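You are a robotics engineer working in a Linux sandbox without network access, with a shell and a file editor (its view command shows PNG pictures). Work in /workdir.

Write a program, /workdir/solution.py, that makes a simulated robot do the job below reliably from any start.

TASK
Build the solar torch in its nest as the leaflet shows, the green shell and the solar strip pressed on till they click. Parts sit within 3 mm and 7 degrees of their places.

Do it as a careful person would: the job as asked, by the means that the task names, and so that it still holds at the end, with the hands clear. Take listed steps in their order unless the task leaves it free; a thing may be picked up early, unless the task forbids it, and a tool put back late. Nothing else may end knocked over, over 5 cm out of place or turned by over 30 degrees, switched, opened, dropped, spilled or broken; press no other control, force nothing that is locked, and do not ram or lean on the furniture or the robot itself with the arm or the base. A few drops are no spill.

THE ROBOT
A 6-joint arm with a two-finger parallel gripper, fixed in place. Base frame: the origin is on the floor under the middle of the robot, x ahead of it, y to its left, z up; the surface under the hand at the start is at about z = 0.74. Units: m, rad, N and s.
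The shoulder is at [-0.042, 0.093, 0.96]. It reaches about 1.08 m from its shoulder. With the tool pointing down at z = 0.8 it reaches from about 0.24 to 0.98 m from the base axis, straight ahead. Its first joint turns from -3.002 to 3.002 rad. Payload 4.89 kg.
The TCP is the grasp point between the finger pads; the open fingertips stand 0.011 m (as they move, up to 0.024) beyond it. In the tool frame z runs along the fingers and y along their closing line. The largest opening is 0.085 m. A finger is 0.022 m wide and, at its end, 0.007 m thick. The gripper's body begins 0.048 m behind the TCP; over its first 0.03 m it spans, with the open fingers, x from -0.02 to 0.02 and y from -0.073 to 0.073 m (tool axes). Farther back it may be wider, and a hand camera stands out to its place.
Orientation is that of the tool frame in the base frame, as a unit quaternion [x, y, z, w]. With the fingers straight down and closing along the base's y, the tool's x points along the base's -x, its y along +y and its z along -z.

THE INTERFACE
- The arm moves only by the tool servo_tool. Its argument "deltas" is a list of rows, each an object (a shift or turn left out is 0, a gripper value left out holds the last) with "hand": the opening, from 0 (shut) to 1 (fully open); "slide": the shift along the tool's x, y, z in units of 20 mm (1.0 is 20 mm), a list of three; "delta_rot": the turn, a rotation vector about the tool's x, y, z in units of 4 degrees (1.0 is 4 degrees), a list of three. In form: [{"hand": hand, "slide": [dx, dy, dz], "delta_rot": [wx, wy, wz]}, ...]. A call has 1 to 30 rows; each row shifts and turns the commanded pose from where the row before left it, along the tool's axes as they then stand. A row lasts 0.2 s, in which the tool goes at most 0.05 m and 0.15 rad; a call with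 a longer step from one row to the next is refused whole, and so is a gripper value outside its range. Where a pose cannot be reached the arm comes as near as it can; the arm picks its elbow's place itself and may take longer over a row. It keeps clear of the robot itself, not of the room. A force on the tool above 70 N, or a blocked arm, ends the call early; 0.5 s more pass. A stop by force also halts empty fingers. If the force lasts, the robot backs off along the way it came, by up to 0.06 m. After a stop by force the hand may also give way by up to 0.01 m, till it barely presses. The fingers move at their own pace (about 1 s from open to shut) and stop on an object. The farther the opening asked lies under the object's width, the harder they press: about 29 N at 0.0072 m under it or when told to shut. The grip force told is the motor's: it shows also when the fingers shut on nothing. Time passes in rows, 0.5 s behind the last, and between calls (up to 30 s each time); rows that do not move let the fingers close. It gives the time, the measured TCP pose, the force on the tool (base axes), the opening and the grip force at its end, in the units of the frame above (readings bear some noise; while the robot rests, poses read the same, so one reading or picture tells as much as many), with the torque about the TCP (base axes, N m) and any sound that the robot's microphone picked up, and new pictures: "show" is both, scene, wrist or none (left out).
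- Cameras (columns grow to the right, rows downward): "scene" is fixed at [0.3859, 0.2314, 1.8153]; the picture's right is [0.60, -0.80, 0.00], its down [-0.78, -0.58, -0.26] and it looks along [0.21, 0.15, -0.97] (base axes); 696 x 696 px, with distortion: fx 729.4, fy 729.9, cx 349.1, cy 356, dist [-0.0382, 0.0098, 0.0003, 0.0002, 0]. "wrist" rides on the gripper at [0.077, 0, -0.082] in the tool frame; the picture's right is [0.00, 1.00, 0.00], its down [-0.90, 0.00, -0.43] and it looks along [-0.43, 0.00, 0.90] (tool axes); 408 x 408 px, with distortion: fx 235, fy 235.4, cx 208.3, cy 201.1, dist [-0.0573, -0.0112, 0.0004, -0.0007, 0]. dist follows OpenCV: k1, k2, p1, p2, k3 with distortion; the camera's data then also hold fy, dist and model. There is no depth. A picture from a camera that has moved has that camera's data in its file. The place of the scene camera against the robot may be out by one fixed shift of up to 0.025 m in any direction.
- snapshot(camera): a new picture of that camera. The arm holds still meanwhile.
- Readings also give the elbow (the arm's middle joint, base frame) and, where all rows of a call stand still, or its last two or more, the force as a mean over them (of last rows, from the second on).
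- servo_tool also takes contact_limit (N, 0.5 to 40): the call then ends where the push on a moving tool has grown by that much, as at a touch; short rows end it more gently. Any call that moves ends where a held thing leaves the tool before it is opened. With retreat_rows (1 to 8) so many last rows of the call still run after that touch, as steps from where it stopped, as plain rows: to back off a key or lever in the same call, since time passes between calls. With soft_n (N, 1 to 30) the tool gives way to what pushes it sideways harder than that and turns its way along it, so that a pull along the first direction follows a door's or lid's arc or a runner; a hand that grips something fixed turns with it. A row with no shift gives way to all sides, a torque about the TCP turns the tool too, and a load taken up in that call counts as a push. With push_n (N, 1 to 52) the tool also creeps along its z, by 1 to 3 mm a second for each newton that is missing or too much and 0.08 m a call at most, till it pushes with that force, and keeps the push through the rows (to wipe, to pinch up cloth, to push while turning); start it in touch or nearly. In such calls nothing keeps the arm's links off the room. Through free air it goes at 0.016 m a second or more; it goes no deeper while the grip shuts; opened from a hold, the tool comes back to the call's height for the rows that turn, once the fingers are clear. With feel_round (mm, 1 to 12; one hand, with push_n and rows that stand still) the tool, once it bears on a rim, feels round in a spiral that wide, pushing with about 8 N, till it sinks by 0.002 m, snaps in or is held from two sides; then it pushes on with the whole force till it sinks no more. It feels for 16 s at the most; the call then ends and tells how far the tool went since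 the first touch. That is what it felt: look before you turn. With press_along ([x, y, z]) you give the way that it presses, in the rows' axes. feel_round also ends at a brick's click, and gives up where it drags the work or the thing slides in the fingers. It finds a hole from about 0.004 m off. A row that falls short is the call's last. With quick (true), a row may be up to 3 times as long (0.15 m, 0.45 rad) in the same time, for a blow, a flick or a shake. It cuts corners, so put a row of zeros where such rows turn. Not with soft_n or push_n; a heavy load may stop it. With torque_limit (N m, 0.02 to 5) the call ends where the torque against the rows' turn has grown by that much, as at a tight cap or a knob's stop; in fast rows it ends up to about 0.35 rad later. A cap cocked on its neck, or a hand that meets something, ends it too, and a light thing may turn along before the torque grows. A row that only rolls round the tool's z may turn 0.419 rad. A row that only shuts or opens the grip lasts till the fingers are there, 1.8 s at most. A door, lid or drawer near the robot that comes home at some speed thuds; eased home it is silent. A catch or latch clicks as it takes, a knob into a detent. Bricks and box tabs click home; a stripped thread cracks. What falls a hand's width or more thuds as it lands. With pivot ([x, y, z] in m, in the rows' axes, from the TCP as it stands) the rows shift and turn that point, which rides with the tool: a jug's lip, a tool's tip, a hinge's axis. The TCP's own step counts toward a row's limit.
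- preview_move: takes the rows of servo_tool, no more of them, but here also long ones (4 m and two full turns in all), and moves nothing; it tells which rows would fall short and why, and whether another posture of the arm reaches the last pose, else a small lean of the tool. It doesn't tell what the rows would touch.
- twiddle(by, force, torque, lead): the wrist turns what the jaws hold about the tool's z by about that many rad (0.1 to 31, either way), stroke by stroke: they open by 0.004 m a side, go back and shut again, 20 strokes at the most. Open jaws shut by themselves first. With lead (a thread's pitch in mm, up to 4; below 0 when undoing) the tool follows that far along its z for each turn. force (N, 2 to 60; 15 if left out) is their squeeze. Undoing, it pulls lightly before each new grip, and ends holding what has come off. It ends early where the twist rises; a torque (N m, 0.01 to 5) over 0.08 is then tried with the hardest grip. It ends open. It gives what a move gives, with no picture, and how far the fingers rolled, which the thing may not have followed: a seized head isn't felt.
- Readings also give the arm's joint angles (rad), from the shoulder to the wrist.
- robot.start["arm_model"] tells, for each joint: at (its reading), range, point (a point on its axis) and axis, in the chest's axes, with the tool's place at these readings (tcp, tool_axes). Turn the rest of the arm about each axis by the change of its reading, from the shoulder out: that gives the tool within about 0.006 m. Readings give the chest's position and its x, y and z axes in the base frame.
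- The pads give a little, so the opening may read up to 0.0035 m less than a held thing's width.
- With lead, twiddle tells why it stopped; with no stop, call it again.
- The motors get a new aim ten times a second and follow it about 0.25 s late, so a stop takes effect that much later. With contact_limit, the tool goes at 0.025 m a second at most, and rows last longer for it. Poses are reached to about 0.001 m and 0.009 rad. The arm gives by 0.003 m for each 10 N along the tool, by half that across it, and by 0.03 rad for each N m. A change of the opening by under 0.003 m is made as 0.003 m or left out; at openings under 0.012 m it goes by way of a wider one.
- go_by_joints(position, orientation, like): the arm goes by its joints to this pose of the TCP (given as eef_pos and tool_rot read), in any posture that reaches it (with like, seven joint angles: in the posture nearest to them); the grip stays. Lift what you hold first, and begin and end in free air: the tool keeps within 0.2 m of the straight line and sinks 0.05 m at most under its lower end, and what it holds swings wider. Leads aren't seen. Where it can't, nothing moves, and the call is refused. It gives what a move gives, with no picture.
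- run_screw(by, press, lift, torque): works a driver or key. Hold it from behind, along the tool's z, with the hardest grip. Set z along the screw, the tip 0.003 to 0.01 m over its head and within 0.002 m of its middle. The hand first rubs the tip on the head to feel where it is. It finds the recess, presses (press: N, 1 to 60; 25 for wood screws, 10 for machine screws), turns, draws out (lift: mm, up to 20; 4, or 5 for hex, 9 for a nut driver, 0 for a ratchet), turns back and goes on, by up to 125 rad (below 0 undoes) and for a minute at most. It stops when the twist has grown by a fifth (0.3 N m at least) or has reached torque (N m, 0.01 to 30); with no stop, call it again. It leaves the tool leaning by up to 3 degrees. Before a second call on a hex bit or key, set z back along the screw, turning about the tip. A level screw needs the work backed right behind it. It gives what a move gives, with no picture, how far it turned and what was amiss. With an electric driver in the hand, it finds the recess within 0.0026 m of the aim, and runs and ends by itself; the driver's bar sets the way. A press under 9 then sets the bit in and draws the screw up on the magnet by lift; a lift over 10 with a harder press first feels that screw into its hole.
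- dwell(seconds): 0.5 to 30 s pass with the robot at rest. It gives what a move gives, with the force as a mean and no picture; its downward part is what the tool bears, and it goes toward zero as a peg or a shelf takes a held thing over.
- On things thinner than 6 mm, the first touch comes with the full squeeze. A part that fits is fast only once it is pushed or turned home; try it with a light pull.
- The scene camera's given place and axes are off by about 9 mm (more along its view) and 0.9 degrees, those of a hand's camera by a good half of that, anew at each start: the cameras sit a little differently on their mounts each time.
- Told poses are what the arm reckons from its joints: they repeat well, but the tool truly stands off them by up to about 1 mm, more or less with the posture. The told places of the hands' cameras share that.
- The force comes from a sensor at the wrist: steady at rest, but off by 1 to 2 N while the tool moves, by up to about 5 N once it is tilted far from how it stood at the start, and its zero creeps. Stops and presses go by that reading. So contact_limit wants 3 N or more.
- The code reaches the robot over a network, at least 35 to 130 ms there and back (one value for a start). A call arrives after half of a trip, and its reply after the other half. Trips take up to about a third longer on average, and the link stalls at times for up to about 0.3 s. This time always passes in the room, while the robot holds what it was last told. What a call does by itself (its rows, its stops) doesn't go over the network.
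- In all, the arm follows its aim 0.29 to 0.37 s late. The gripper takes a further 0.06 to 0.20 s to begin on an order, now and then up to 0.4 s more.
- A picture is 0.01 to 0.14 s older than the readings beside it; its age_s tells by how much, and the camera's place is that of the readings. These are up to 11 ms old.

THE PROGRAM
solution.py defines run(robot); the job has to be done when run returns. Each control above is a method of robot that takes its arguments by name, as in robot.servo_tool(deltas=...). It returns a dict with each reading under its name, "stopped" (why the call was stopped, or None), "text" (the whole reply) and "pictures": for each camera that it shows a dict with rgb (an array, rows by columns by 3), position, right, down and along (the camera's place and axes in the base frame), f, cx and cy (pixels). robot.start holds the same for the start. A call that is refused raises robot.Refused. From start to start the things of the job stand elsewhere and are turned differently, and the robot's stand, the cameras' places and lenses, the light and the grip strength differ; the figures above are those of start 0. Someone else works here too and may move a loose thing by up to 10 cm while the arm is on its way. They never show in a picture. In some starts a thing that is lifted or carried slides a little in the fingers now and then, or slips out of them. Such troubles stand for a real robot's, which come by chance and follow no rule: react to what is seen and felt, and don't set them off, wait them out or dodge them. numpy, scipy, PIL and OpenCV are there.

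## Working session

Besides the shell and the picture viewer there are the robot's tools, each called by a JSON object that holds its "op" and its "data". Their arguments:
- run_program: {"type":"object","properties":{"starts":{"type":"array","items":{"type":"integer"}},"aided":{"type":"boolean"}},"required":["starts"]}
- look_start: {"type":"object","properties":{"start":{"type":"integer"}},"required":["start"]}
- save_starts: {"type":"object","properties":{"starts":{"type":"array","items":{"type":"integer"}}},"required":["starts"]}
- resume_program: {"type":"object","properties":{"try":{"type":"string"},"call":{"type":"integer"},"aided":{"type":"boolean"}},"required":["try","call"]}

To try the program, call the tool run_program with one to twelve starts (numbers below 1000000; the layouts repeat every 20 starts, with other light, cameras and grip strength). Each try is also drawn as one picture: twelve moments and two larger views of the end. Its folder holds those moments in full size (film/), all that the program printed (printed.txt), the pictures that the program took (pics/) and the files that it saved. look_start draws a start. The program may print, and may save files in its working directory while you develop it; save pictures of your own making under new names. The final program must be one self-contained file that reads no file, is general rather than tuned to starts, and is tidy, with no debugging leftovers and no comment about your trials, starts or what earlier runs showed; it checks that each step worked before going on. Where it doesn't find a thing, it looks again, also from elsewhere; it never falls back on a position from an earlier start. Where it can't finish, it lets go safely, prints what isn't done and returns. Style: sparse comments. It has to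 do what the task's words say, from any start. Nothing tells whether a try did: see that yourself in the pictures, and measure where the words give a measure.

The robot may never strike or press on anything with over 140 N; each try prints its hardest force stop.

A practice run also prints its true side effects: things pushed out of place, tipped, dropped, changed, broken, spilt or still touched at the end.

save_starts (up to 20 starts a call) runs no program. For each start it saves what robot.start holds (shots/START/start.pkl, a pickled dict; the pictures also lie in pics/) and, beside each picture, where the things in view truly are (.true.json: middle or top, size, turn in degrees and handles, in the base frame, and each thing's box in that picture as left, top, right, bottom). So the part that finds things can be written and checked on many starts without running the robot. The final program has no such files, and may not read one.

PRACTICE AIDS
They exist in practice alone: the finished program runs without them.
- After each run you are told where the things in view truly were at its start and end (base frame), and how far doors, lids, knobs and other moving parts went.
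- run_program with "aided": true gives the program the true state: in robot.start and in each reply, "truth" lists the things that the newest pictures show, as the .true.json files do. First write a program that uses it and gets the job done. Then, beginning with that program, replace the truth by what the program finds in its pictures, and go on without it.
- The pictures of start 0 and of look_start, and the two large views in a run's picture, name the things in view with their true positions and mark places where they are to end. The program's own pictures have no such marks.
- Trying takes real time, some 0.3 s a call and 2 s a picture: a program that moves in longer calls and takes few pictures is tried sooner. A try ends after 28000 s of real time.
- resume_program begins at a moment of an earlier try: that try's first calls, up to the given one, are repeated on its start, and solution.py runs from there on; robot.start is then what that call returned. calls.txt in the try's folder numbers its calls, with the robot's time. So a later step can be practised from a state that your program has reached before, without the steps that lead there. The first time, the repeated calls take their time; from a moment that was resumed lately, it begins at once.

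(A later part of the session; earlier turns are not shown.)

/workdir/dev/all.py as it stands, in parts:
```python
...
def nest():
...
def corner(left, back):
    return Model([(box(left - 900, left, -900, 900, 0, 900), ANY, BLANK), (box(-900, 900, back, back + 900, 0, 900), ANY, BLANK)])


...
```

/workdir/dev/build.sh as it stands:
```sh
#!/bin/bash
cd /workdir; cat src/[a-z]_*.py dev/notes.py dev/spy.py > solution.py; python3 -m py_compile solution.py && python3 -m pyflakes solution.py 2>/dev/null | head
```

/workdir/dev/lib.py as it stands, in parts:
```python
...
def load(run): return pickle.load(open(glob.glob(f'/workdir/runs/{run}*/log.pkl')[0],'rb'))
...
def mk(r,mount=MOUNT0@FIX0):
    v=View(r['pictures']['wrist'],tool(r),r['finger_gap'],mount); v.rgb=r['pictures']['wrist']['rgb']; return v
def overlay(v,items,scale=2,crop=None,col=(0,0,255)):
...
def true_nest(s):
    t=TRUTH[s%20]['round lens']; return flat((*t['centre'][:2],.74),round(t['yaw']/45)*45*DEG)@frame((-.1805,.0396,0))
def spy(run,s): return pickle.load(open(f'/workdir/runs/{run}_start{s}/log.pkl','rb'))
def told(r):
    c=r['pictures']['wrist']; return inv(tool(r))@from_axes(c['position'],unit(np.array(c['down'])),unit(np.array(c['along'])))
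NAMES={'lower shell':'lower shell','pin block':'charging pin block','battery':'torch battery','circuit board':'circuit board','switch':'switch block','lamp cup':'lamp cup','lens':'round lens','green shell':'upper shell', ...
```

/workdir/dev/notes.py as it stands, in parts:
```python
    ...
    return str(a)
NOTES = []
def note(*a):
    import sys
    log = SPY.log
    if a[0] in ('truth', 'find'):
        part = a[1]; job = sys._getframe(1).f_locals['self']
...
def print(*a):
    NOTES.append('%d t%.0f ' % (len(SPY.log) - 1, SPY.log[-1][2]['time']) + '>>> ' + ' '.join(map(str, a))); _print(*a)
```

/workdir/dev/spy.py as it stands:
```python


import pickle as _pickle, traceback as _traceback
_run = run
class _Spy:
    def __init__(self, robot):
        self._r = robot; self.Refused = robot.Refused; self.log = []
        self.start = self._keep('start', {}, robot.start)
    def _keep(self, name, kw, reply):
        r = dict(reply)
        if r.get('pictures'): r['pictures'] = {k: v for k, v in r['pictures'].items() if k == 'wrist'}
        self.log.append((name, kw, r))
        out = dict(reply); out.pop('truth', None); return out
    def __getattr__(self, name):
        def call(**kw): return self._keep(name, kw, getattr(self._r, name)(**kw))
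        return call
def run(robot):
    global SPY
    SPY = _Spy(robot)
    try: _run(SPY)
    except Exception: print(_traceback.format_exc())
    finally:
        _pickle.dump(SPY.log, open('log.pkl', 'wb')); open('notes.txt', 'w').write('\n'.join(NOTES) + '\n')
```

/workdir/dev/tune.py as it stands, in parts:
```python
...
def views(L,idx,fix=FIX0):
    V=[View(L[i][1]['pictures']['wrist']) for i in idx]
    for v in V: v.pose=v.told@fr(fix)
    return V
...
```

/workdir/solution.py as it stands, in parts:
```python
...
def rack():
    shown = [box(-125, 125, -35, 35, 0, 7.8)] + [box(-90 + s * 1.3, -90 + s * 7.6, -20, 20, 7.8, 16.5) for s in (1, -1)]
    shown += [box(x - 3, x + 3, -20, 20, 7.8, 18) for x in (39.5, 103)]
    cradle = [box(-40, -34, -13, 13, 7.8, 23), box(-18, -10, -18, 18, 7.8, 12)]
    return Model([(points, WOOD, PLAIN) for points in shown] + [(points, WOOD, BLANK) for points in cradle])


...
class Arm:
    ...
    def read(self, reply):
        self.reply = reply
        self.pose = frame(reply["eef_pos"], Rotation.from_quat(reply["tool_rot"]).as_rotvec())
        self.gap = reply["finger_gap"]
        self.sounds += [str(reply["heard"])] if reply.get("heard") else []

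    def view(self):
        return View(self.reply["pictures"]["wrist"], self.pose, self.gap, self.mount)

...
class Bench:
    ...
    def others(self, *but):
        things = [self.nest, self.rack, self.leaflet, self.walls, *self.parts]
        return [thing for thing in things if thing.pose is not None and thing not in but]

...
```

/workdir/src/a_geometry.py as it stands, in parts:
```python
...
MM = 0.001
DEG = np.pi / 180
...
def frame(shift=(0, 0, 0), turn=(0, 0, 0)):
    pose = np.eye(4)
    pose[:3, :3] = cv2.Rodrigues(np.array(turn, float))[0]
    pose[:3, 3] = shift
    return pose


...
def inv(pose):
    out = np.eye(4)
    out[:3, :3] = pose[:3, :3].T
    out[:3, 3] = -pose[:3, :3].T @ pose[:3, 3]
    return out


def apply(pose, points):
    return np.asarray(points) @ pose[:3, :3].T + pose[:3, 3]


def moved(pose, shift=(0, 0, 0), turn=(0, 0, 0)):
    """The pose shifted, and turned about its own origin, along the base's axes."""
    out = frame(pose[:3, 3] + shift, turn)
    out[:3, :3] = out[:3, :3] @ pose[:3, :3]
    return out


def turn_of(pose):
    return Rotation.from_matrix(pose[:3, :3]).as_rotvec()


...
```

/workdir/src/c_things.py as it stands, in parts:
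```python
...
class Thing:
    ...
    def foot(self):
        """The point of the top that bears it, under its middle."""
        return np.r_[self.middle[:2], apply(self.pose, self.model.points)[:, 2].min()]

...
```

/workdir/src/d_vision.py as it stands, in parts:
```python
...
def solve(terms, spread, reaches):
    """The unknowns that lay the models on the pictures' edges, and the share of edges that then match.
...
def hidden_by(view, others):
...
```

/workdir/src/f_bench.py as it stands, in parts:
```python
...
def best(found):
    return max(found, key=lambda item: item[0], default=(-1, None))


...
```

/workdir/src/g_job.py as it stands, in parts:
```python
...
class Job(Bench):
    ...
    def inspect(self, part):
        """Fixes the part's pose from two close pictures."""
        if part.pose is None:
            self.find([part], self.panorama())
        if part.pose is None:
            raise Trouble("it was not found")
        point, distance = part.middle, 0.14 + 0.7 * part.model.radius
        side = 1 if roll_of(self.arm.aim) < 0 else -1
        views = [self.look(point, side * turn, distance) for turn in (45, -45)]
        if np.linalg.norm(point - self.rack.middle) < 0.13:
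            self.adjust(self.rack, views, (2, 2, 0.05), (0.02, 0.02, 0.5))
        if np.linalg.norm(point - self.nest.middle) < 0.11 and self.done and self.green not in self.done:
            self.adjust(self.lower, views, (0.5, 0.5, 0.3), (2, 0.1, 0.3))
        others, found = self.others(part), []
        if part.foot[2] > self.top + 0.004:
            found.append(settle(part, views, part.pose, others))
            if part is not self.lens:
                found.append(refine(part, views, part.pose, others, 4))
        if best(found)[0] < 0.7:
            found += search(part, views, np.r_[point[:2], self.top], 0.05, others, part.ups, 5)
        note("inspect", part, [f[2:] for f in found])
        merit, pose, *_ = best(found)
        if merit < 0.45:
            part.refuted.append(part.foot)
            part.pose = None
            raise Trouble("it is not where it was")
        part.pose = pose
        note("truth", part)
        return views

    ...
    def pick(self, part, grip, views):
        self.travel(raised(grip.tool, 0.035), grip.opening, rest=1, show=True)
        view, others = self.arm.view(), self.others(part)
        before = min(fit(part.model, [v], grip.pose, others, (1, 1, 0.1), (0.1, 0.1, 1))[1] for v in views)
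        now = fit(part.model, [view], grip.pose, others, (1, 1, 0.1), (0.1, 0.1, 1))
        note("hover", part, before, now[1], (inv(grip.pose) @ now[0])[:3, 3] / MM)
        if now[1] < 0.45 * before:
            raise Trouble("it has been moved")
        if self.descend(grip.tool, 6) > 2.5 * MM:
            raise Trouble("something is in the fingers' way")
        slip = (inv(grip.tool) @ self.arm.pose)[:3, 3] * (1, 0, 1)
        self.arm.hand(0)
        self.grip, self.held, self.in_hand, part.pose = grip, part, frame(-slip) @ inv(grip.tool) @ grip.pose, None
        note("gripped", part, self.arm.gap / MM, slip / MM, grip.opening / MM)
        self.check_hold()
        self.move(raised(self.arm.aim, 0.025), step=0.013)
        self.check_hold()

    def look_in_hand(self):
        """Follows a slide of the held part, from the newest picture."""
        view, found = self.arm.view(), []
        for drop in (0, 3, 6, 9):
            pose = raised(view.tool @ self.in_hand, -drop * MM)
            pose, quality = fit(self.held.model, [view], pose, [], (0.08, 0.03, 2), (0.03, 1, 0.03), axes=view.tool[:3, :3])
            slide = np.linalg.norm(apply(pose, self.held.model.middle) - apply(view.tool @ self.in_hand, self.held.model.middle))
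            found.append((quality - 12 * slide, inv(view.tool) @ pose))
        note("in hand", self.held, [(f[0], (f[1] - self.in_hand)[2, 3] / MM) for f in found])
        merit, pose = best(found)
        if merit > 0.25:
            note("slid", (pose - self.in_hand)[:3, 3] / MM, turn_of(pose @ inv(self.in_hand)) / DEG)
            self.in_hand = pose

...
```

View /workdir/runs/011_start4/film.png

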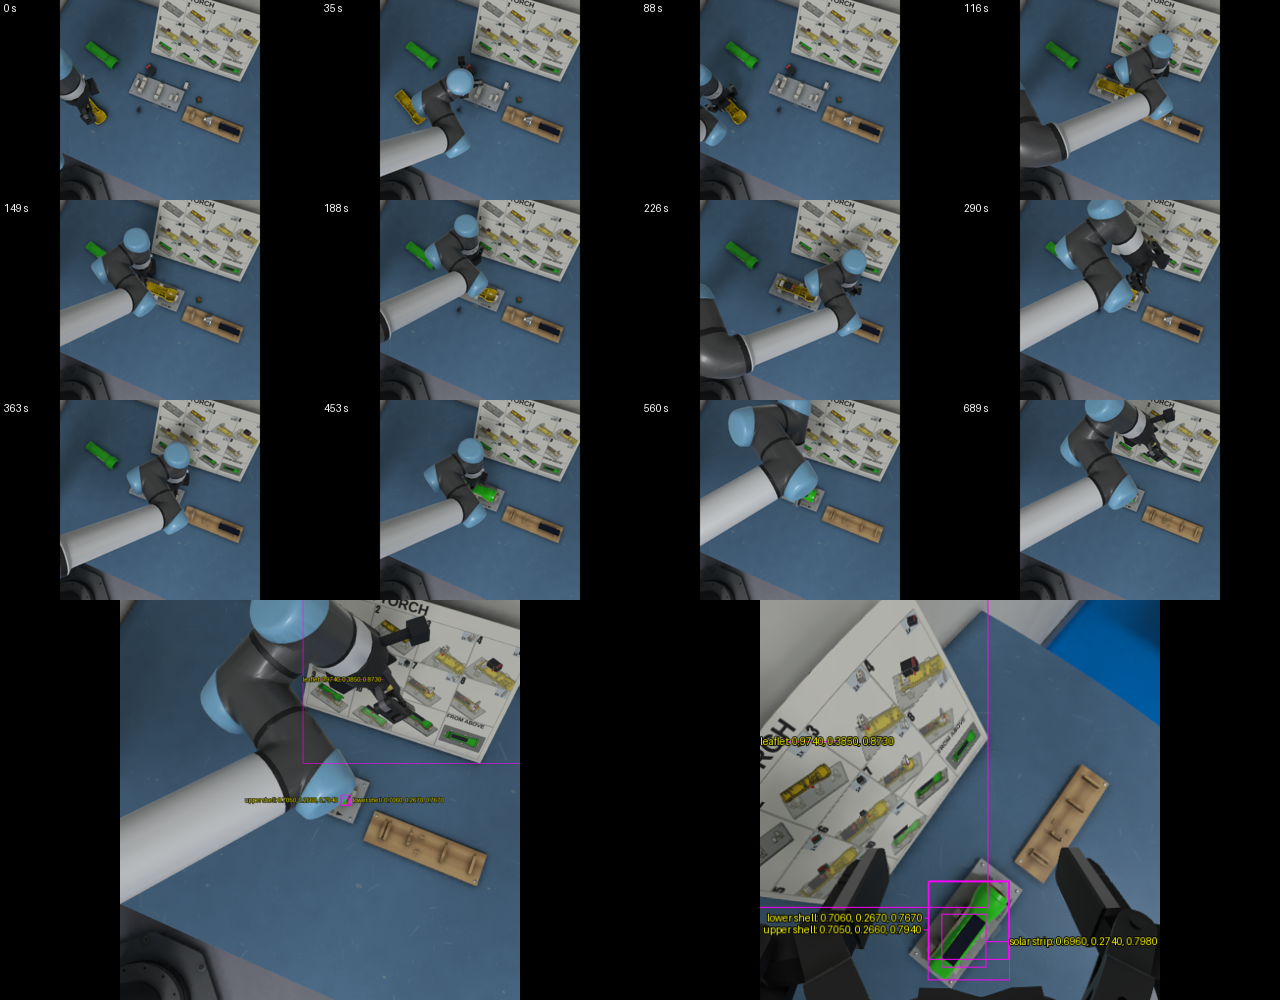

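```bash
cd /workdir; for s in 0 1 3; do echo == $s; grep -v -e "in hand" -e hover -e "adjust rack" runs/011_start$s/notes.txt | cut -c1-170 | awk '/off seat lower/ && !seen {seen=1} {print}' | head -95; done | cut -c1-150 | grep -v -e slid -e gripped | head -240
```

```text
== 0
2 t6 nest 0.86
8 t32 leaflet [[0.578 0.138] [0.71 0.137] [0.474 0.137] [0.642 0.135]] [[-0.60 -0.39] [0.603 0.413]]
12 t50 calibrated 0.80 [0.599 0.373 0.74] -45.00
12 t50 find rack [[0.755 0.209]]
12 t50 rack [0.264 -0.66]
12 t50 find lower shell [[0.84 0.712]] err [0.23 -0.37 -0.91] yaw 0 tilt 5/5
12 t50 find green shell [[0.595 0.442]] err [-0.09 1.03 -0.42] yaw -1 tilt 0/0
12 t50 find battery [[0.728 0.511]] err [-0.11 0.028 -0.47] yaw -0 tilt 0/0
12 t50 find pin block [[0.706 0.514]] err [-1.28 0.73 -0.82] yaw -0 tilt 0/0
12 t50 find circuit board [[0.647 0.395]] err [-0.45 -0.12 -0.44] yaw -1 tilt 0/0
12 t50 find switch [[0.506 0.296] [0.121 0.047] [0.102 0.027] [0.055 0.025]] err [0.442 0.303 0.314] yaw 180 tilt 0/0
14 t73 inspect lower shell [[0.82 0.689] [0.613 0.727] [0.459 0.639] [0.233 0.539] [0.124 -0.05]]
14 t73 truth lower shell err [-0.03 -0.02 -0.48] yaw 0 tilt 5/5
14 t73 off seat lower shell [-121.82 77.26 -15.87] [1.71 -4.34 11.26]
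20 t87 truth lower shell err [-0.25 0.162 -1.31] yaw 0 tilt 0/1
22 t90 down lower shell [0 0] 0.306 -11.22 [-0.43 0.164 -0.30] False
27 t102 inspect lower shell [[0.83 0.59] [0.636 0.685]]
27 t102 truth lower shell err [-0.23 0.322 -1.26] yaw 0 tilt 1/1
27 t102 off seat lower shell [0.327 0.523 0.155] [1.03 -0.11 0.105]
29 t110 inspect pin block [[0.85 0.621] [0.345 0.479] [0.32 0.469] [0.285 0.404] [0.189 0.425]]
29 t110 truth pin block err [-0.21 0.233 0.052] yaw -0 tilt 0/0
29 t110 off seat pin block [319.70 20.68 -27.42] [-0.55 -1.23 -166.24]
36 t128 truth pin block err [-0.34 -0.66 0.703] yaw -0 tilt 1/1
38 t130 down pin block [0 0] 3.19 3.53 [-0.16 -0.26 -3.19] False
43 t142 adjust lower shell 0.787 [-0.25 0.305 -0.18] [-0.23 0.062 0.1]
43 t142 inspect pin block [[0.84 0.082] [0.84 0.108]]
43 t142 truth pin block err [-0.09 -0.68 0.533] yaw 0 tilt 1/1
43 t142 off seat pin block [0.039 -0.12 1.64] [0.015 0.142 -0.16]
45 t150 inspect battery [[0.564 0.492] [0.514 0.191] [0.3 0.229] [0.283 0.212] [0.283 0.206]]
45 t150 truth battery err [0.065 0.361 -0.29] yaw 0 tilt 1/0
45 t150 off seat battery [148.74 61.40 -28.03] [0.684 0.589 162.92]
52 t169 truth battery err [-1.03 -0.44 0.672] yaw 0 tilt 1/1
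54 t172 down battery [0 0] 3.74 4.35 [0.466 0.276 -3.74] False
59 t184 adjust lower shell 0.81 [0.272 -1.31 0.04] [-0.23 -0.01 -0.16]
59 t184 inspect battery [[0.565 0.299] [0.635 0.31]]
59 t184 truth battery err [-1.54 -0.69 2.25] yaw 1 tilt 3/1
59 t184 off seat battery [-1.55 -0.46 2.71] [1.27 2.30 0.774]
65 t196 truth battery err [-1.23 -0.28 -1.06] yaw -0 tilt 3/2
67 t199 down battery [0 0] -0.04 -2.74 [-0.72 -0.71 0.083] True
72 t212 adjust lower shell 0.794 [0.034 0.93 -0.00] [-3.27 0.003 -0.04]
72 t212 inspect battery [[0.495 0.241] [0.446 0.27]]
72 t212 truth battery err [-1.03 -0.53 1.13] yaw 0 tilt 2/3
72 t212 off seat battery [-0.37 -0.52 1.55] [4.33 0.63 0.218]
74 t219 inspect circuit board [[0.723 0.453] [0.581 0.396] [0.391 0.24] [0.415 0.198] [0.206 0.103]]
74 t219 truth circuit board err [0.302 0.298 -0.20] yaw 0 tilt 0/0
74 t219 off seat circuit board [21.44 144.45 -29.99] [2.16 -2.55 106.04]
79 t230 >>> circuit board: stopped in row 2: the held thing left the tool; the commanded pose is now the measured one
84 t241 inspect circuit board [[0.734 0.442] [0.585 0.388] [0.411 0.248] [0.438 0.212] [0.216 0.114]]
84 t241 truth circuit board err [0.405 -0.02 -0.17] yaw 0 tilt 0/0
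84 t241 off seat circuit board [21.00 143.92 -29.98] [2.15 -2.60 108.33]
90 t259 truth circuit board err [-0.49 -0.35 -0.41] yaw 0 tilt 3/3
92 t261 down circuit board [0 0] -0.37 -1.85 [-0.32 0.562 0.348] False
97 t273 adjust lower shell 0.84 [0.088 -1.12 0.026] [5.08 0.026 0.022]
97 t273 inspect circuit board [[0.593 0.176] [0.672 0.216]]
97 t273 truth circuit board err [-0.40 0.545 0.282] yaw -0 tilt 1/3
97 t273 off seat circuit board [0.222 0.437 0.632] [-1.29 -0.55 -0.47]
99 t281 adjust lower shell 0.84 [-0.39 -0.20 0.108] [1.10 -0.11 -0.00]
99 t281 inspect switch [[0.531 0.401] [0.266 0.296] [0.215 0.268] [0.211 0.245] [0.166 0.213]]
99 t281 truth switch err [0.224 0.158 0.775] yaw 180 tilt 0/0
99 t281 off seat switch [-13.77 68.25 -30.89] [-2.90 -2.47 -87.31]
101 t287 >>> switch: it has been moved
105 t298 adjust lower shell 0.81 [-0.06 -0.12 0.183] [0.279 -0.04 -0.03]
105 t298 inspect switch [[0.448 0.056] [0.322 0.045] [0.093 0.] [0.086 0.] [0.069 0.]]
105 t298 truth switch err [74.05 70.59 0.356] yaw -92 tilt 180/0
105 t298 off seat switch [-17.89 26.74 -29.11] [176.31 -0.29 -0.39]
105 t298 >>> switch: there is no way to take it
108 t310 adjust lower shell 0.83 [0.272 0.356 -0.23] [-1.22 -0.05 0.002]
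108 t310 inspect switch [[0.00 0.] [0.00 0.] [0.00 0.] [0.00 0.] [0.00 0.00]]
108 t310 >>> switch: it is not where it was
116 t338 find switch [[0.601 0.453]] err [-0.10 0.317 0.357] yaw 178 tilt 0/0
118 t350 inspect switch [[0.506 0.286] [0.356 0.185] [0.28 0.148] [0.214 0.127] [0.154 0.157]]
118 t350 truth switch err [-0.09 0.079 0.574] yaw 180 tilt 0/0
118 t350 off seat switch [56.01 97.24 -31.60] [-2.23 -1.69 -88.19]
124 t365 truth switch err [-0.43 0.38 0.97] yaw -0 tilt 3/3
126 t368 down switch [0 0] 0.609 1.22 [-0.08 0.149 -0.61] False
131 t380 adjust lower shell 0.794 [0.021 -0.15 0.015] [0.228 -0.01 -0.03]
131 t380 inspect switch [[0.632 -0.20] [0.624 -0.18] [0.199 0.013] [0.207 0.] [0.123 0.] [0.107 0.] [0.074 0.]]
131 t380 >>> switch: it is not where it was
139 t409 find switch [[0.21 0.] [0.28 0.] [0.244 0.044] [0.125 0.]] err [-5.01 171.34 -30.36] yaw -92 tilt 90/3
141 t423 inspect switch [[0.369 0.] [0.113 0.] [0.101 -0.00] [0.073 0.] [0.053 0.]]
141 t423 >>> switch: it is not where it was
149 t451 find switch [[0.168 0.] [0.284 0.059] [0.278 0.] [0.285 0.051]] err [181.28 0.382 -31.31] yaw -1 tilt 90/3
== 1
1 t4 nest 0.86
8 t32 leaflet [[0.745 0.161] [0.749 0.161] [0.59 0.142] [0.775 0.141]] [[-0.58 -0.38] [0.589 0.397]]
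12 t51 calibrated 0.80 [0.67 0.373 0.739] -44.96
12 t51 find rack [[0.544 0.171]]
12 t51 rack [-0.60 0.243]
12 t51 find lower shell [[0.81 0.715]] err [-0.17 -0.87 -2.59] yaw -0 tilt 5/5
12 t51 find green shell [[0.612 0.486]] err [0.33 -0.34 -0.75] yaw 0 tilt 0/0
12 t51 find battery [[0.756 0.248]] err [-1.15 -0.10 -0.87] yaw -0 tilt 0/0
12 t51 find pin block [[0.86 0.59]] err [0.244 0.029 -1.21] yaw -1 tilt 0/0
12 t51 find circuit board [[0.708 0.298]] err [-0.24 -0.49 -1.52] yaw -0 tilt 0/0
12 t51 find switch [[0.683 0.195] [0.122 0.058] [0.245 0.087]] err [-0.70 -0.10 0.177] yaw -0 tilt 0/0
14 t73 inspect lower shell [[0.83 0.709] [0.544 0.741] [0.344 0.632] [0.291 0.536] [0.165 0.009]]
14 t73 truth lower shell err [0.329 -0.29 -1.60] yaw -0 tilt 5/5
14 t73 off seat lower shell [-204.30 11.76 -16.30] [0.766 -4.83 -13.21]
20 t88 truth lower shell err [0.013 -0.18 -2.37] yaw -0 tilt 0/2
22 t91 down lower shell [0 0] 0.458 -10.78 [-0.16 0.201 -0.45] False
27 t104 inspect lower shell [[0.785 0.605] [0.784 0.685]]
27 t104 truth lower shell err [-0.73 -0.24 -1.70] yaw -0 tilt 2/3
27 t104 off seat lower shell [-0.22 0.429 0.522] [1.94 -0.01 -0.15]
29 t112 adjust lower shell 0.83 [0.268 -0.10 -0.27] [1.18 -0.05 -0.15]
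29 t112 inspect pin block [[0.87 0.581] [0.776 0.384] [0.355 0.454] [0.369 0.414] [0.259 0.398]]
29 t112 truth pin block err [0.332 0.11 -1.16] yaw -0 tilt 0/0
29 t112 off seat pin block [101.67 87.38 -31.51] [-2.64 -1.61 -65.07]
35 t128 truth pin block err [0.6 -0.39 -0.31] yaw -0 tilt 3/3
37 t131 down pin block [0 0] 4.42 4.45 [-0.67 0.013 -4.41] False
42 t143 adjust lower shell 0.82 [-0.17 0.156 -0.21] [-0.43 0.069 0.021]
42 t143 inspect pin block [[0.81 0.129] [0.81 0.137]]
42 t143 truth pin block err [-0.63 -0.35 -0.64] yaw -0 tilt 3/3
42 t143 off seat pin block [-0.39 -0.78 1.10] [0.3 0.181 -0.03]
44 t152 inspect battery [[0.507 0.465] [0.435 0.158] [0.303 0.196] [0.268 0.225] [0.303 0.189]]
44 t152 truth battery err [-1.01 0.35 -0.76] yaw 0 tilt 0/0
44 t152 off seat battery [252.11 -142.40 -20.06] [-0.54 3.09 160.47]
50 t168 >>> battery: stopped in row 19: the held thing left the tool; the commanded pose is now the measured one
55 t180 adjust lower shell 0.82 [-0.36 -0.23 0.371] [-0.06 -0.03 -0.04]
55 t180 inspect battery [[0.624 0.45] [0.387 0.182] [0.375 0.186] [0.382 0.145] [0.378 0.131]]
55 t180 truth battery err [-0.77 0.134 -1.19] yaw -0 tilt 0/0
55 t180 off seat battery [123.29 -78.46 -23.94] [-2.04 2.08 89.97]
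61 t198 truth battery err [-0.18 -0.67 0.092] yaw -0 tilt 3/3
63 t200 down battery [0 0] 5.01 4.47 [0.163 -0.18 -5.02] False
68 t212 adjust lower shell 0.678 [0.32 1.43 -0.38] [-3.50 -0.01 0.055]
68 t212 inspect battery [[0.401 0.301] [0.608 0.33]]
68 t212 truth battery err [-0.29 -0.07 0.715] yaw 0 tilt 2/3
68 t212 off seat battery [-1.32 -0.06 1.85] [2.57 0.111 0.486]
74 t225 truth battery err [-0.47 0.663 -1.24] yaw -0 tilt 2/5
76 t228 down battery [0 0] 0.787 -2.47 [0.117 -0.13 -0.79] True
81 t241 adjust lower shell 0.798 [0.234 -0.16 -0.01] [-2.17 -0.05 0.316]
81 t241 inspect battery [[0.639 0.261] [0.641 0.286]]
81 t241 truth battery err [0.551 -0.15 -0.45] yaw 0 tilt 2/3
81 t241 off seat battery [0.71 0.276 0.724] [1.69 -1.10 -0.05]
83 t249 inspect circuit board [[0.713 0.468] [0.524 0.322] [0.332 0.191] [0.333 0.149] [0.19 0.084]]
83 t249 truth circuit board err [-0.16 -0.32 -1.01] yaw 0 tilt 0/0
83 t249 off seat circuit board [167.80 47.38 -34.63] [2.93 -0.77 27.06]
89 t265 truth circuit board err [-0.39 0.032 -0.33] yaw 0 tilt 3/3
91 t268 down circuit board [0 0] 0.756 -0.38 [-0.04 0.023 -0.75] False
96 t280 adjust lower shell 0.507 [-0.00 -0.17 -0.23] [-3.23 -0.01 0.156]
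96 t280 inspect circuit board [[0.585 0.149] [0.644 0.186]]
96 t280 truth circuit board err [0.441 -0.16 -0.86] yaw 0 tilt 1/3
96 t280 off seat circuit board [-0.04 -2.29 0.338] [7.64 -0.18 -0.07]
102 t293 truth circuit board err [-0.03 -0.03 -1.94] yaw 0 tilt 6/5
104 t296 down circuit board [0 0] 3.20 -5.94 [0.258 0.374 -3.20] True
109 t309 adjust lower shell 0.522 [-0.08 -0.30 0.234] [-0.77 0.007 -0.11]
109 t309 inspect circuit board [[0.581 0.153] [0.657 0.206]]
109 t309 truth circuit board err [0.347 0.319 -1.05] yaw 0 tilt 0/3
109 t309 off seat circuit board [-0.05 -1.51 -0.05] [6.73 -0.06 0.371]
115 t322 truth circuit board err [0.506 -0.28 -1.01] yaw 0 tilt 7/5
117 t324 down circuit board [0 0] 4.25 -3.96 [-0.41 -0.46 -4.24] True
120 t327 down circuit board [1 0] 4.24 -3.97 [0.394 0.168 -4.32] True
123 t330 down circuit board [-1 0] 4.05 -3.96 [0.269 -0.01 -4.10] True
126 t334 down circuit board [0 1] 3.91 -3.80 [-0.41 -0.57 -3.88] True
129 t338 down circuit board [0 -1] 0.687 -4.12 [0.091 0.344 -0.75] True
134 t350 adjust lower shell 0.761 [0.237 -0.25 0.045] [3.40 -0.00 -0.13]
134 t350 inspect circuit board [[0.678 0.161] [0.674 0.214]]
134 t350 truth circuit board err [0.511 -0.04 -0.86] yaw 1 tilt 4/3
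134 t350 off seat circuit board [-0.11 0.028 0.224] [-0.44 0.29 0.768]
136 t357 adjust lower shell 0.768 [-0.18 0.166 -0.06] [0.605 0.047 -0.18]
136 t357 inspect switch [[0.661 0.304] [0.493 0.181] [0.313 0.168] [0.198 0.187] [0.127 0.164]]
136 t357 truth switch err [-0.42 0.256 -0.15] yaw 1 tilt 0/0
136 t357 off seat switch [-30.28 -95.51 -31.82] [2.62 2.04 -69.06]
== 3
1 t4 nest 0.777
7 t30 leaflet [[0.512 0.183] [0.745 0.175] [0.79 0.128] [0.745 0.175]] [[-0.59 -0.38] [0.598 0.405]]
11 t49 calibrated 0.769 [0.588 -0.26 0.74] -90.09
11 t49 find rack [[0.715 0.274]]
11 t49 rack [0.171 -0.73]
11 t49 find lower shell [[0.757 0.413]] err [-3.96 -6.66 3.90] yaw -1 tilt 180/5
11 t49 find green shell [[0.546 0.469]] err [0.103 0.586 -0.12] yaw 0 tilt 0/0
11 t49 find battery [[0.67 0.199] [0.134 -0.74] [0.169 -0.53]] err [-0.74 -0.05 -0.39] yaw 1 tilt 0/0
11 t49 find pin block [[0.693 0.479]] err [0.2 -0.14 -0.55] yaw -0 tilt 0/0
11 t49 find circuit board [[0.623 0.391]] err [0.19 0.311 -0.76] yaw 0 tilt 0/0
11 t49 find switch [[0.478 0.422] [0.167 0.048] [0.143 0.056] [0.305 0.086]] err [0.312 0.121 0.428] yaw 85 tilt 0/0
13 t74 inspect lower shell [[0.716 0.717] [0.63 0.733] [0.322 0.631] [0.269 0.541] [0.147 -0.06]]
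13 t74 truth lower shell err [-0.16 -0.2 -0.3] yaw 0 tilt 5/5
13 t74 off seat lower shell [-276.44 -114.63 -16.06] [0.039 -4.92 -19.79]
19 t89 truth lower shell err [0.054 0.136 -2.15] yaw -0 tilt 0/2
21 t92 down lower shell [0 0] -0.43 -13.05 [-0.01 0.452 0.432] False
26 t103 inspect lower shell [[0.755 0.6] [0.57 0.682]]
26 t103 truth lower shell err [0.149 0.126 -0.95] yaw -0 tilt 1/1
26 t103 off seat lower shell [-0.25 1.07 0.384] [1.06 -0.25 0.049]
28 t111 inspect pin block [[0.784 0.565] [0.318 0.48] [0.252 0.517] [0.292 0.426] [0.258 0.446]]
28 t111 truth pin block err [0.309 0.064 -0.36] yaw 0 tilt 0/0
28 t111 off seat pin block [58.80 -127.45 -24.49] [-1.03 0.057 -20.86]
34 t124 truth pin block err [0.283 -0.32 -0.35] yaw -0 tilt 1/1
36 t126 down pin block [0 0] 2.94 3.14 [-0.08 -0.06 -2.94] False
41 t138 adjust lower shell 0.751 [0.004 0.176 -0.46] [-0.55 0.075 -0.08]
41 t138 inspect pin block [[0.786 0.135] [0.781 0.143]]
41 t138 truth pin block err [0.672 0.079 -0.05] yaw 1 tilt 1/1
41 t138 off seat pin block [0.171 -0.13 1.06] [0.757 -0.31 0.075]
43 t147 inspect battery [[0.543 0.408] [0.494 0.093] [0.494 0.092] [0.354 0.145] [0.351 0.141]]
43 t147 truth battery err [-0.73 0.34 -0.69] yaw 0 tilt 0/0
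43 t147 off seat battery [230.10 99.71 -28.76] [-0.90 -0.50 -108.46]
49 t164 truth battery err [-0.91 0.225 -1.07] yaw -0 tilt 1/0
51 t166 down battery [0 0] 4.38 4.09 [-0.09 0.098 -4.38] False
56 t179 adjust lower shell 0.75 [-0.06 0.076 -0.14] [-0.03 0.009 0.041]
56 t179 inspect battery [[0.626 0.316] [0.622 0.35]]
56 t179 truth battery err [0.188 0.239 0.416] yaw 0 tilt 1/1
56 t179 off seat battery [0.104 0.055 1.01] [-0.21 -1.31 0.12]
58 t187 adjust lower shell 0.648 [0.079 0.121 0.336] [-0.17 0.023 0.006]
58 t187 inspect circuit board [[0.675 0.426] [0.523 0.354] [0.387 0.236] [0.408 0.173] [0.266 0.1]]
58 t187 truth circuit board err [0.251 0.26 -0.30] yaw 0 tilt 0/0
58 t187 off seat circuit board [2.10 -79.12 -36.63] [0.027 0.337 83.20]
64 t203 truth circuit board err [0.151 0.249 0.152] yaw -0 tilt 0/0
66 t205 down circuit board [0 0] 0.409 -1.96 [-0.66 0.163 -0.40] True
71 t217 adjust lower shell 0.767 [-0.05 0.152 -0.12] [-0.44 0.002 0.036]
71 t217 inspect circuit board [[0.578 0.164] [0.58 0.159]]
71 t217 truth circuit board err [-0.05 0.247 -0.09] yaw 0 tilt 1/0
71 t217 off seat circuit board [0.303 -0.15 0.287] [0.631 -0.10 0.173]
73 t225 inspect switch [[0.518 0.244] [0.486 0.13] [0.371 0.178] [0.158 0.197] [0.104 0.186]]
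73 t225 truth switch err [-0.00 0.097 0.627] yaw 179 tilt 0/0
73 t225 off seat switch [-324.85 157.41 -25.65] [0.171 0.003 66.52]
79 t240 truth switch err [-0.10 0.266 1.25] yaw -0 tilt 0/0
81 t242 down switch [0 0] 0.681 0.617 [-0.05 -0.02 -0.68] False
86 t253 adjust lower shell 0.718 [-0.26 -0.12 0.074] [-0.51 0.011 0.036]
86 t253 inspect switch [[0.598 -0.27] [0.6 -0.26] [0.00 0.] [0.00 0.] [0.00 0.00] [0.00 0.00] [0.00 0.00]]
86 t253 >>> switch: it is not where it was
94 t282 find switch [[0.432 0.122] [0.319 0.015]] err [-216.48 18.91 -31.23] yaw -177 tilt 90/0
96 t295 inspect switch [[0.507 0.00] [0.199 0.00] [0.167 0.] [0.053 -0.] [0.00 0.]]
96 t295 off seat switch [221.47 -38.03 -32.53] [90.66 1.62 1.45]
96 t295 >>> switch: there is no way to take it
99 t306 inspect switch [[0.297 0.] [0.295 0.] [0.199 0.00] [0.185 0.] [0.123 0.]]
99 t306 >>> switch: it is not where it was
107 t335 find switch [[0.139 0.093] [0.306 0.102] [0.218 0.029] [0.25 0.102]] err [-218.45 11.01 -31.24] yaw -180 tilt 90/0
109 t349 inspect switch [[0.676 -0.] [0.241 0.00] [0.222 0.00] [0.219 0.00] [0.214 0.]]
109 t349 off seat switch [220.49 -48.31 -28.02] [0.655 0.114 -2.84]
109 t349 >>> switch: there is no way to take it
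112 t361 inspect switch [[0.212 0.00] [0.173 0.] [0.154 0.00] [0.118 0.] [0.015 0.]]
112 t361 >>> switch: it is not where it was
120 t390 find switch [[0.287 0.113] [0.15 0.072] [0.287 0.033] [0.324 0.]] err [215.92 -14.55 -31.24] yaw 3 tilt 90/0
122 t404 inspect switch [[0.374 0.00] [0.196 0.00] [0.191 0.00] [0.166 0.] [0.083 0.00]]
122 t404 >>> switch: it is not where it was
130 t433 find switch [[0.36 0.142] [0.124 0.04] [0.259 0.018] [0.107 0.]] err [336.30 -123.72 -30.21] yaw 17 tilt 90/0
132 t447 inspect switch [[0.152 0.026] [0.174 -0.71] [0.095 -0.66] [0.119 -0.81] [0.064 -0.78]]
132 t447 >>> switch: it is not where it was
140 t476 find switch [[0.24 0.093] [0.14 0.084] [0.141 0.09] [0.251 0.078]] err [-221.50 14.04 -31.23] yaw -179 tilt 90/0
142 t490 inspect switch [[0.76 -0.00] [0.356 -0.00] [0.314 0.00] [0.235 0.00] [0.092 0.00]]
142 t490 off seat switch [220.61 -48.74 -28.02] [0.59 -0.43 88.05]
142 t490 >>> switch: there is no way to take it
```

```bash
cd /workdir; cat dev/mont.py; cat > dev/t_a.py <<'E'
from lib import *
ims=[]
for s,i in ((3,85),(3,86),(0,131),(4,141)):
    L=spy('011',s); r=L[i][2]; v=mk(r,told(r)); N=true_nest(s)
    ims.append(overlay(v,[],4,(apply(N,(0.03,0,.04)),62)))
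cv2.imwrite('/tmp/a.png',np.vstack([np.hstack(ims[:2]),np.hstack(ims[2:])]))
L=spy('011',3); last=None
for i,(n,k,r) in enumerate(L):
    for t in r.get('truth') or []:
        if t['name']=='circuit board':
            c=(tuple(t['centre']),t['yaw'],t['tilt'])
            if c!=last: print(i,c)
            last=c
E
python3 dev/t_a.py
```

```text
import sys,cv2,numpy as np
def mont(ims,out,cols=3,size=None,labels=None):
    if size: ims=[cv2.resize(i,(size,int(size*i.shape[0]/i.shape[1])),interpolation=cv2.INTER_CUBIC) for i in ims]
    ims=[i.copy() for i in ims]
    if labels:
        for i,l in zip(ims,labels): cv2.putText(i,str(l),(4,16),cv2.FONT_HERSHEY_SIMPLEX,.5,(0,255,255),1)
    H=max(i.shape[0] for i in ims);W=max(i.shape[1] for i in ims)
    ims=[cv2.copyMakeBorder(i,0,H-i.shape[0],0,W-i.shape[1],cv2.BORDER_CONSTANT) for i in ims]
    while len(ims)%cols: ims.append(np.zeros_like(ims[0]))
    cv2.imwrite(out,np.vstack([np.hstack(ims[i:i+cols]) for i in range(0,len(ims),cols)]))
if __name__=='__main__':
    f=sys.argv[4:]
    mont([cv2.imread(x) for x in f],sys.argv[1],int(sys.argv[2]),int(sys.argv[3]),[x.split('/')[-1] for x in f])
0 ((0.51, -0.269, 0.747), -7.0, 0)
63 ((0.51, -0.269, 0.772), -7.0, 0)
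64 ((0.589, -0.267, 0.803), -90.0, 0)
65 ((0.589, -0.267, 0.793), -90.0, 0)
66 ((0.589, -0.267, 0.784), -90.0, 0)
81 ((0.59, -0.27, 0.787), -95.0, 20)
82 ((0.59, -0.27, 0.786), -98.0, 15)
```

View /tmp/a.png

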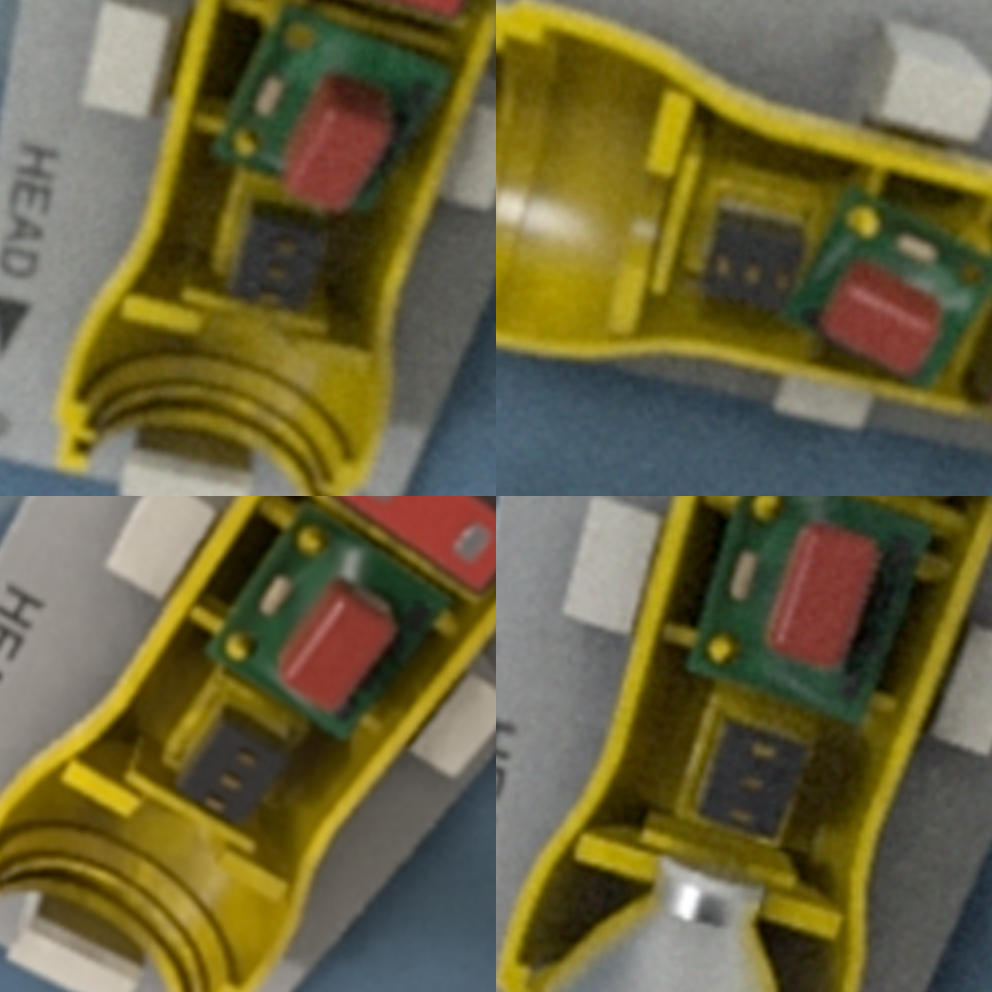

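```bash
cd /workdir; python3 - <<'E'
import re
p='dev/notes.py'; s=open(p).read()
s=s.replace("""NOTES = []
def note(*a):
    import sys
    log = SPY.log
""","""NOTES, STATES = [], []
def note(*a):
    import sys
    log = SPY.log
    if a[0] == 'state':
        job = sys._getframe(1).f_locals['self']
        STATES.append(dict(tag=a[1], part=a[2].name, at=len(log) - 1, mount=job.arm.mount.copy(), top=job.top, bounds=job.bounds, done=[p.name for p in job.done], in_hand=job.in_hand,
                           poses={t.name: t.pose for t in [job.nest, job.rack, job.leaflet, job.walls, *job.parts]}))
        return
""")
open(p,'w').write(s)
p='dev/spy.py'; s=open(p).read()
s=s.replace("""open('notes.txt', 'w')""","""_pickle.dump(STATES, open('states.pkl', 'wb')); open('notes.txt', 'w')""")
open(p,'w').write(s)
p='src/g_job.py'; s=open(p).read()
s=s.replace("""        if np.linalg.norm(point - self.rack.middle) < 0.13:""","""        note("state", "inspect", part)
        if np.linalg.norm(point - self.rack.middle) < 0.13:""")
s=s.replace("""        view, found = self.arm.view(), []
        for drop""","""        view, found = self.arm.view(), []
        note("state", "hand", self.held)
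        for drop""")
s=s.replace("""        view, others = self.arm.view(), self.others(part)
""","""        view, others = self.arm.view(), self.others(part)
        note("state", "hover", part)
""")
open(p,'w').write(s)
E
dev/build.sh
cat > dev/replay.py <<'E'
import sys,os,pickle
run,s=sys.argv[1:3]; stop=int(sys.argv[3]) if len(sys.argv)>3 else 10**9
d=f'/workdir/runs/{run}_start{s}'; L=pickle.load(open(d+'/log.pkl','rb')); st=pickle.load(open(f'/workdir/shots/{int(s)%20}/start.pkl','rb'))
class R:
    class Refused(Exception): pass
    i=0
    start=dict(L[0][2]); start['pictures']=dict(start['pictures'],scene=st['pictures']['scene'])
    def __getattr__(self,n):
        def call(**kw):
            self.i+=1
            if self.i>stop: raise RuntimeError('stop')
            assert L[self.i][0]==n and len(L[self.i][1].get('deltas',[]))==len(kw.get('deltas',[])),self.i
            return L[self.i][2]
        return call
os.makedirs(f'/tmp/rp{s}',exist_ok=True); os.chdir(f'/tmp/rp{s}')
g={}; exec(compile(open('/workdir/solution.py').read(),'/workdir/solution.py','exec'),g); g['run'](R())
os.system(f'cp states.pkl {d}/; rm log.pkl')
E
(python3 dev/replay.py 011 0 132 | tail -2;  python3 dev/replay.py 011 3 115 | tail -2) > /tmp/r1 2>&1 & (python3 dev/replay.py 011 4 190 | tail -2; python3 dev/replay.py 011 1 150 | tail -2) >/tmp/r2 2>&1; wait; cat /tmp/r1 /tmp/r2; ls -la runs/011*/states.pkl
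```

```text
RuntimeError: stop

RuntimeError: stop

RuntimeError: stop

RuntimeError: stop

-rw-r--r-- 1 agent agent 16795 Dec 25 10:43 runs/011_start0/states.pkl
-rw-r--r-- 1 agent agent 18458 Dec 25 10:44 runs/011_start1/states.pkl
-rw-r--r-- 1 agent agent 14509 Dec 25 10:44 runs/011_start3/states.pkl
-rw-r--r-- 1 agent agent 25039 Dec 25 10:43 runs/011_start4/states.pkl
```

```bash
cd /workdir; cat >> dev/lib.py <<'E'
def note(*a): pass
def states(run,s): return pickle.load(open(f'/workdir/runs/{run}_start{s}/states.pkl','rb'))
def job_at(L,st):
    class R: start=dict(L[st['at']][2])
    R.start['pictures']=dict(wrist=L[0][2]['pictures']['wrist'],scene=None)
    j=Job(R); j.arm.mount=st['mount']; j.top=st['top']; j.bounds=st['bounds']; j.in_hand=st['in_hand']
    j.walls.model=corner(j.bounds[0][0]/MM,j.bounds[1][1]/MM)
    for t in [j.nest,j.rack,j.leaflet,j.walls,*j.parts]: t.pose=st['poses'][t.name]
    j.by={p.name:p for p in j.parts}; j.done=[j.by[n] for n in st['done']]
    return j
def pics(L,st,n=2):
    out=[i for i in range(st['at'],-1,-1) if (L[i][2].get('pictures') or {}).get('wrist')][:n][::-1]
    return [mk(L[i][2],st['mount']) for i in out]
def truth_at(L,i,name):
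    for k in range(i,-1,-1):
        for t in L[k][2].get('truth') or []:
            if t['name']==NAMES.get(name,name): return t
E
cat > dev/t_reg.py <<'E'
from lib import *
def register(j,views):
    "per-view tool corrections and the shell's roll"
    seat=j.seat(j.lower); n=len(views); found=[]
    others=j.others(j.nest,j.lower)
    for roll in (-2.5,0,2.5):
        def shell(x): return seat@frame(x[:3],(x[3]+roll*DEG,x[4],x[5]))
        def cam(x,i): return moved(views[i].tool,x[6+6*i:9+6*i],x[9+6*i:12+6*i])@views[i].mount
        terms=[]
        for i,v in enumerate(views):
            terms.append((v,j.nest.model,lambda x,i=i: inv(cam(x,i))@j.nest.pose,hidden_by(v,others+[j.lower])))
            terms.append((v,j.lower.model,lambda x,i=i: inv(cam(x,i))@shell(x),hidden_by(v,others+[j.nest])))
        x,q=solve(terms,[.0004,.0002,.0002,2*DEG,.1*DEG,.2*DEG]+([.0007]*3+[.2*DEG]*3)*n,(4,3,2,1.5))
        found.append((q,shell(x),[cam(x,i)@inv(v.mount) for i,v in enumerate(views)],x))
    return found
if __name__=='__main__':
  for s in (0,1,3,4):
    L=spy('011',s)
    for st in states('011',s):
        if st['tag']!='inspect' or not st['done']: continue
        j=job_at(L,st); p=j.by[st['part']]
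        if p.pose is None or np.linalg.norm(p.middle-j.nest.middle)>.1 or p.foot[2]<j.top+.01 or 'green shell' in st['done']: continue
        vs=pics(L,st); t0=time.time(); f=register(j,vs); q,P,T,x=best(f)
        print(s,st['at'],p.name[:6],np.array([a[0] for a in f]),np.array([turn_of(inv(j.seat(j.lower))@a[1])[0]/DEG for a in f]),'true',truth_at(L,st['at'],'lower shell')['tilt'],x[:3]/MM,x[6:9]/MM,x[12:15]/MM,'%.1fs'%(time.time()-t0))
E
python3 dev/t_reg.py
```

```text
0 43 pin bl [0.83 0.83 0.84] [0.91 0.97 1.03] true 1 [ 0.41  0.37 -0.02] [ 0.06 -0.3   0.05] [ 0.06  0.07 -0.03] 0.7s
0 59 batter [0.84 0.84 0.84] [0.06 0.12 0.19] true 1 [ 0.43 -0.72 -0.04] [ 0.28  0.21 -0.09] [ 0.11  0.12 -0.02] 0.7s
0 72 batter [0.83 0.83 0.83] [-2.89 -2.85 -2.81] true 3 [0.41 0.06 0.06] [-0.06  0.02  0.02] [-0.13 -0.31 -0.14] 0.7s
0 97 circui [0.85 0.85 0.86] [2.1  2.2  2.38] true 3 [ 0.47 -0.9  -0.04] [ 0.38  0.26 -0.02] [-0.09  0.17 -0.  ] 0.8s
0 131 switch [0.83 0.83 0.83] [2.31 2.45 2.55] true 3 [ 0.34 -0.9  -0.04] [ 0.29 -0.07 -0.02] [ 0.09  0.33 -0.09] 0.7s
1 42 pin bl [0.84 0.84 0.84] [2.53 2.6  2.66] true 3 [-0.16  0.03 -0.03] [-0.09 -0.04  0.02] [-0.07  0.32  0.2 ] 0.7s
1 68 batter [0.65 0.64 0.71] [-0.92 -0.54  3.12] true 3 [-0.2   0.49  0.01] [-0.43 -0.34 -0.05] [-0.26  0.07  0.28] 0.7s
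1 81 batter [0.82 0.82 0.82] [-2.92 -2.86 -2.8 ] true 3 [-0.12  0.81  0.14] [-0.39 -0.04  0.1 ] [-0.21 -0.01  0.02] 0.7s
1 96 circui [0.85 0.85 0.85] [2.13 2.24 2.32] true 3 [-0.03 -0.83 -0.05] [-0.07  0.22  0.02] [-0.04  0.05  0.11] 0.7s
1 109 circui [0.86 0.86 0.86] [2.04 2.13 2.23] true 3 [-0.04 -0.85 -0.04] [-0.06 -0.04  0.37] [0.07 0.06 0.12] 0.7s
1 134 circui [0.85 0.85 0.85] [-3.   -2.93 -2.85] true 3 [0.08 0.23 0.04] [-0.13  0.28  0.17] [-0.29 -0.16 -0.02] 0.7s
1 149 switch [0.83 0.83 0.83] [0.88 0.96 1.02] true 1 [-0.03 -0.5   0.02] [-0.26 -0.28  0.01] [0.06 0.21 0.05] 0.6s
3 41 pin bl [0.74 0.74 0.74] [0.88 1.1  1.22] true 1 [-0.36  0.85  0.1 ] [-0.08 -0.02 -0.27] [-0.31  0.21  0.38] 0.6s
3 56 batter [0.74 0.74 0.74] [0.68 0.81 0.92] true 1 [-0.43  0.92  0.05] [-0.23  0.04  0.37] [-0.17  0.16 -0.1 ] 0.7s
3 71 circui [0.74 0.76 0.76] [-0.46  0.41  0.49] true 0 [-0.39  1.04  0.04] [-0.27  0.15  0.11] [-0.29  0.05  0.04] 0.6s
3 86 switch [0.73 0.74 0.74] [-0.75 -0.05  0.24] true 0 [-0.59  1.09  0.05] [-0.1   0.15  0.12] [-0.22 -0.16 -0.04] 0.6s
4 42 pin bl [0.83 0.83 0.82] [0.99 1.06 1.15] true 1 [-0.27 -0.79 -0.01] [-0.21  0.2  -0.31] [-0.27  0.66 -0.1 ] 0.6s
4 55 pin bl [0.83 0.83 0.83] [0.9  0.96 1.03] true 1 [-0.27 -0.65  0.  ] [-0.21  0.39 -0.38] [-0.13  0.38 -0.12] 0.6s
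4 71 batter [0.82 0.82 0.82] [0.88 0.95 1.  ] true 1 [-0.35 -0.78 -0.02] [-0.42  0.15  0.06] [-0.38  0.54 -0.05] 0.7s
4 86 circui [0.85 0.85 0.85] [2.05 2.14 2.23] true 3 [-0.21 -0.84 -0.05] [-0.1   0.47  0.16] [-0.42  0.15  0.07] 0.6s
4 111 switch [0.81 0.81 0.81] [2.2  2.29 2.38] true 3 [-0.31 -0.84 -0.05] [-0.33  0.36  0.14] [-0.4   0.01  0.01] 0.6s
4 126 lamp c [0.78 0.78 0.78] [1.77 1.94 2.1 ] true 3 [-0.44 -0.77 -0.06] [-0.32  0.43  0.31] [-0.27  0.07 -0.02] 0.5s
4 141 lens [0.78 0.78 0.78] [2.1  2.24 2.42] true 3 [-0.42 -0.77 -0.07] [-0.31 -0.32  0.02] [-0.14  0.23  0.3 ] 0.5s
4 156 green  [0.84 0.84 0.83] [-3.31 -1.75 -0.56] true 3 [-0.02 -0.19 -0.06] [-0.11  0.32  0.12] [-0.31  0.37 -0.18] 0.4s
4 164 green  [0.84 0.84 0.84] [-3.82 -2.41 -0.79] true 3 [ 0.06 -0.14 -0.05] [-0.13  0.23 -0.14] [-0.26  0.28 -0.04] 0.4s
```

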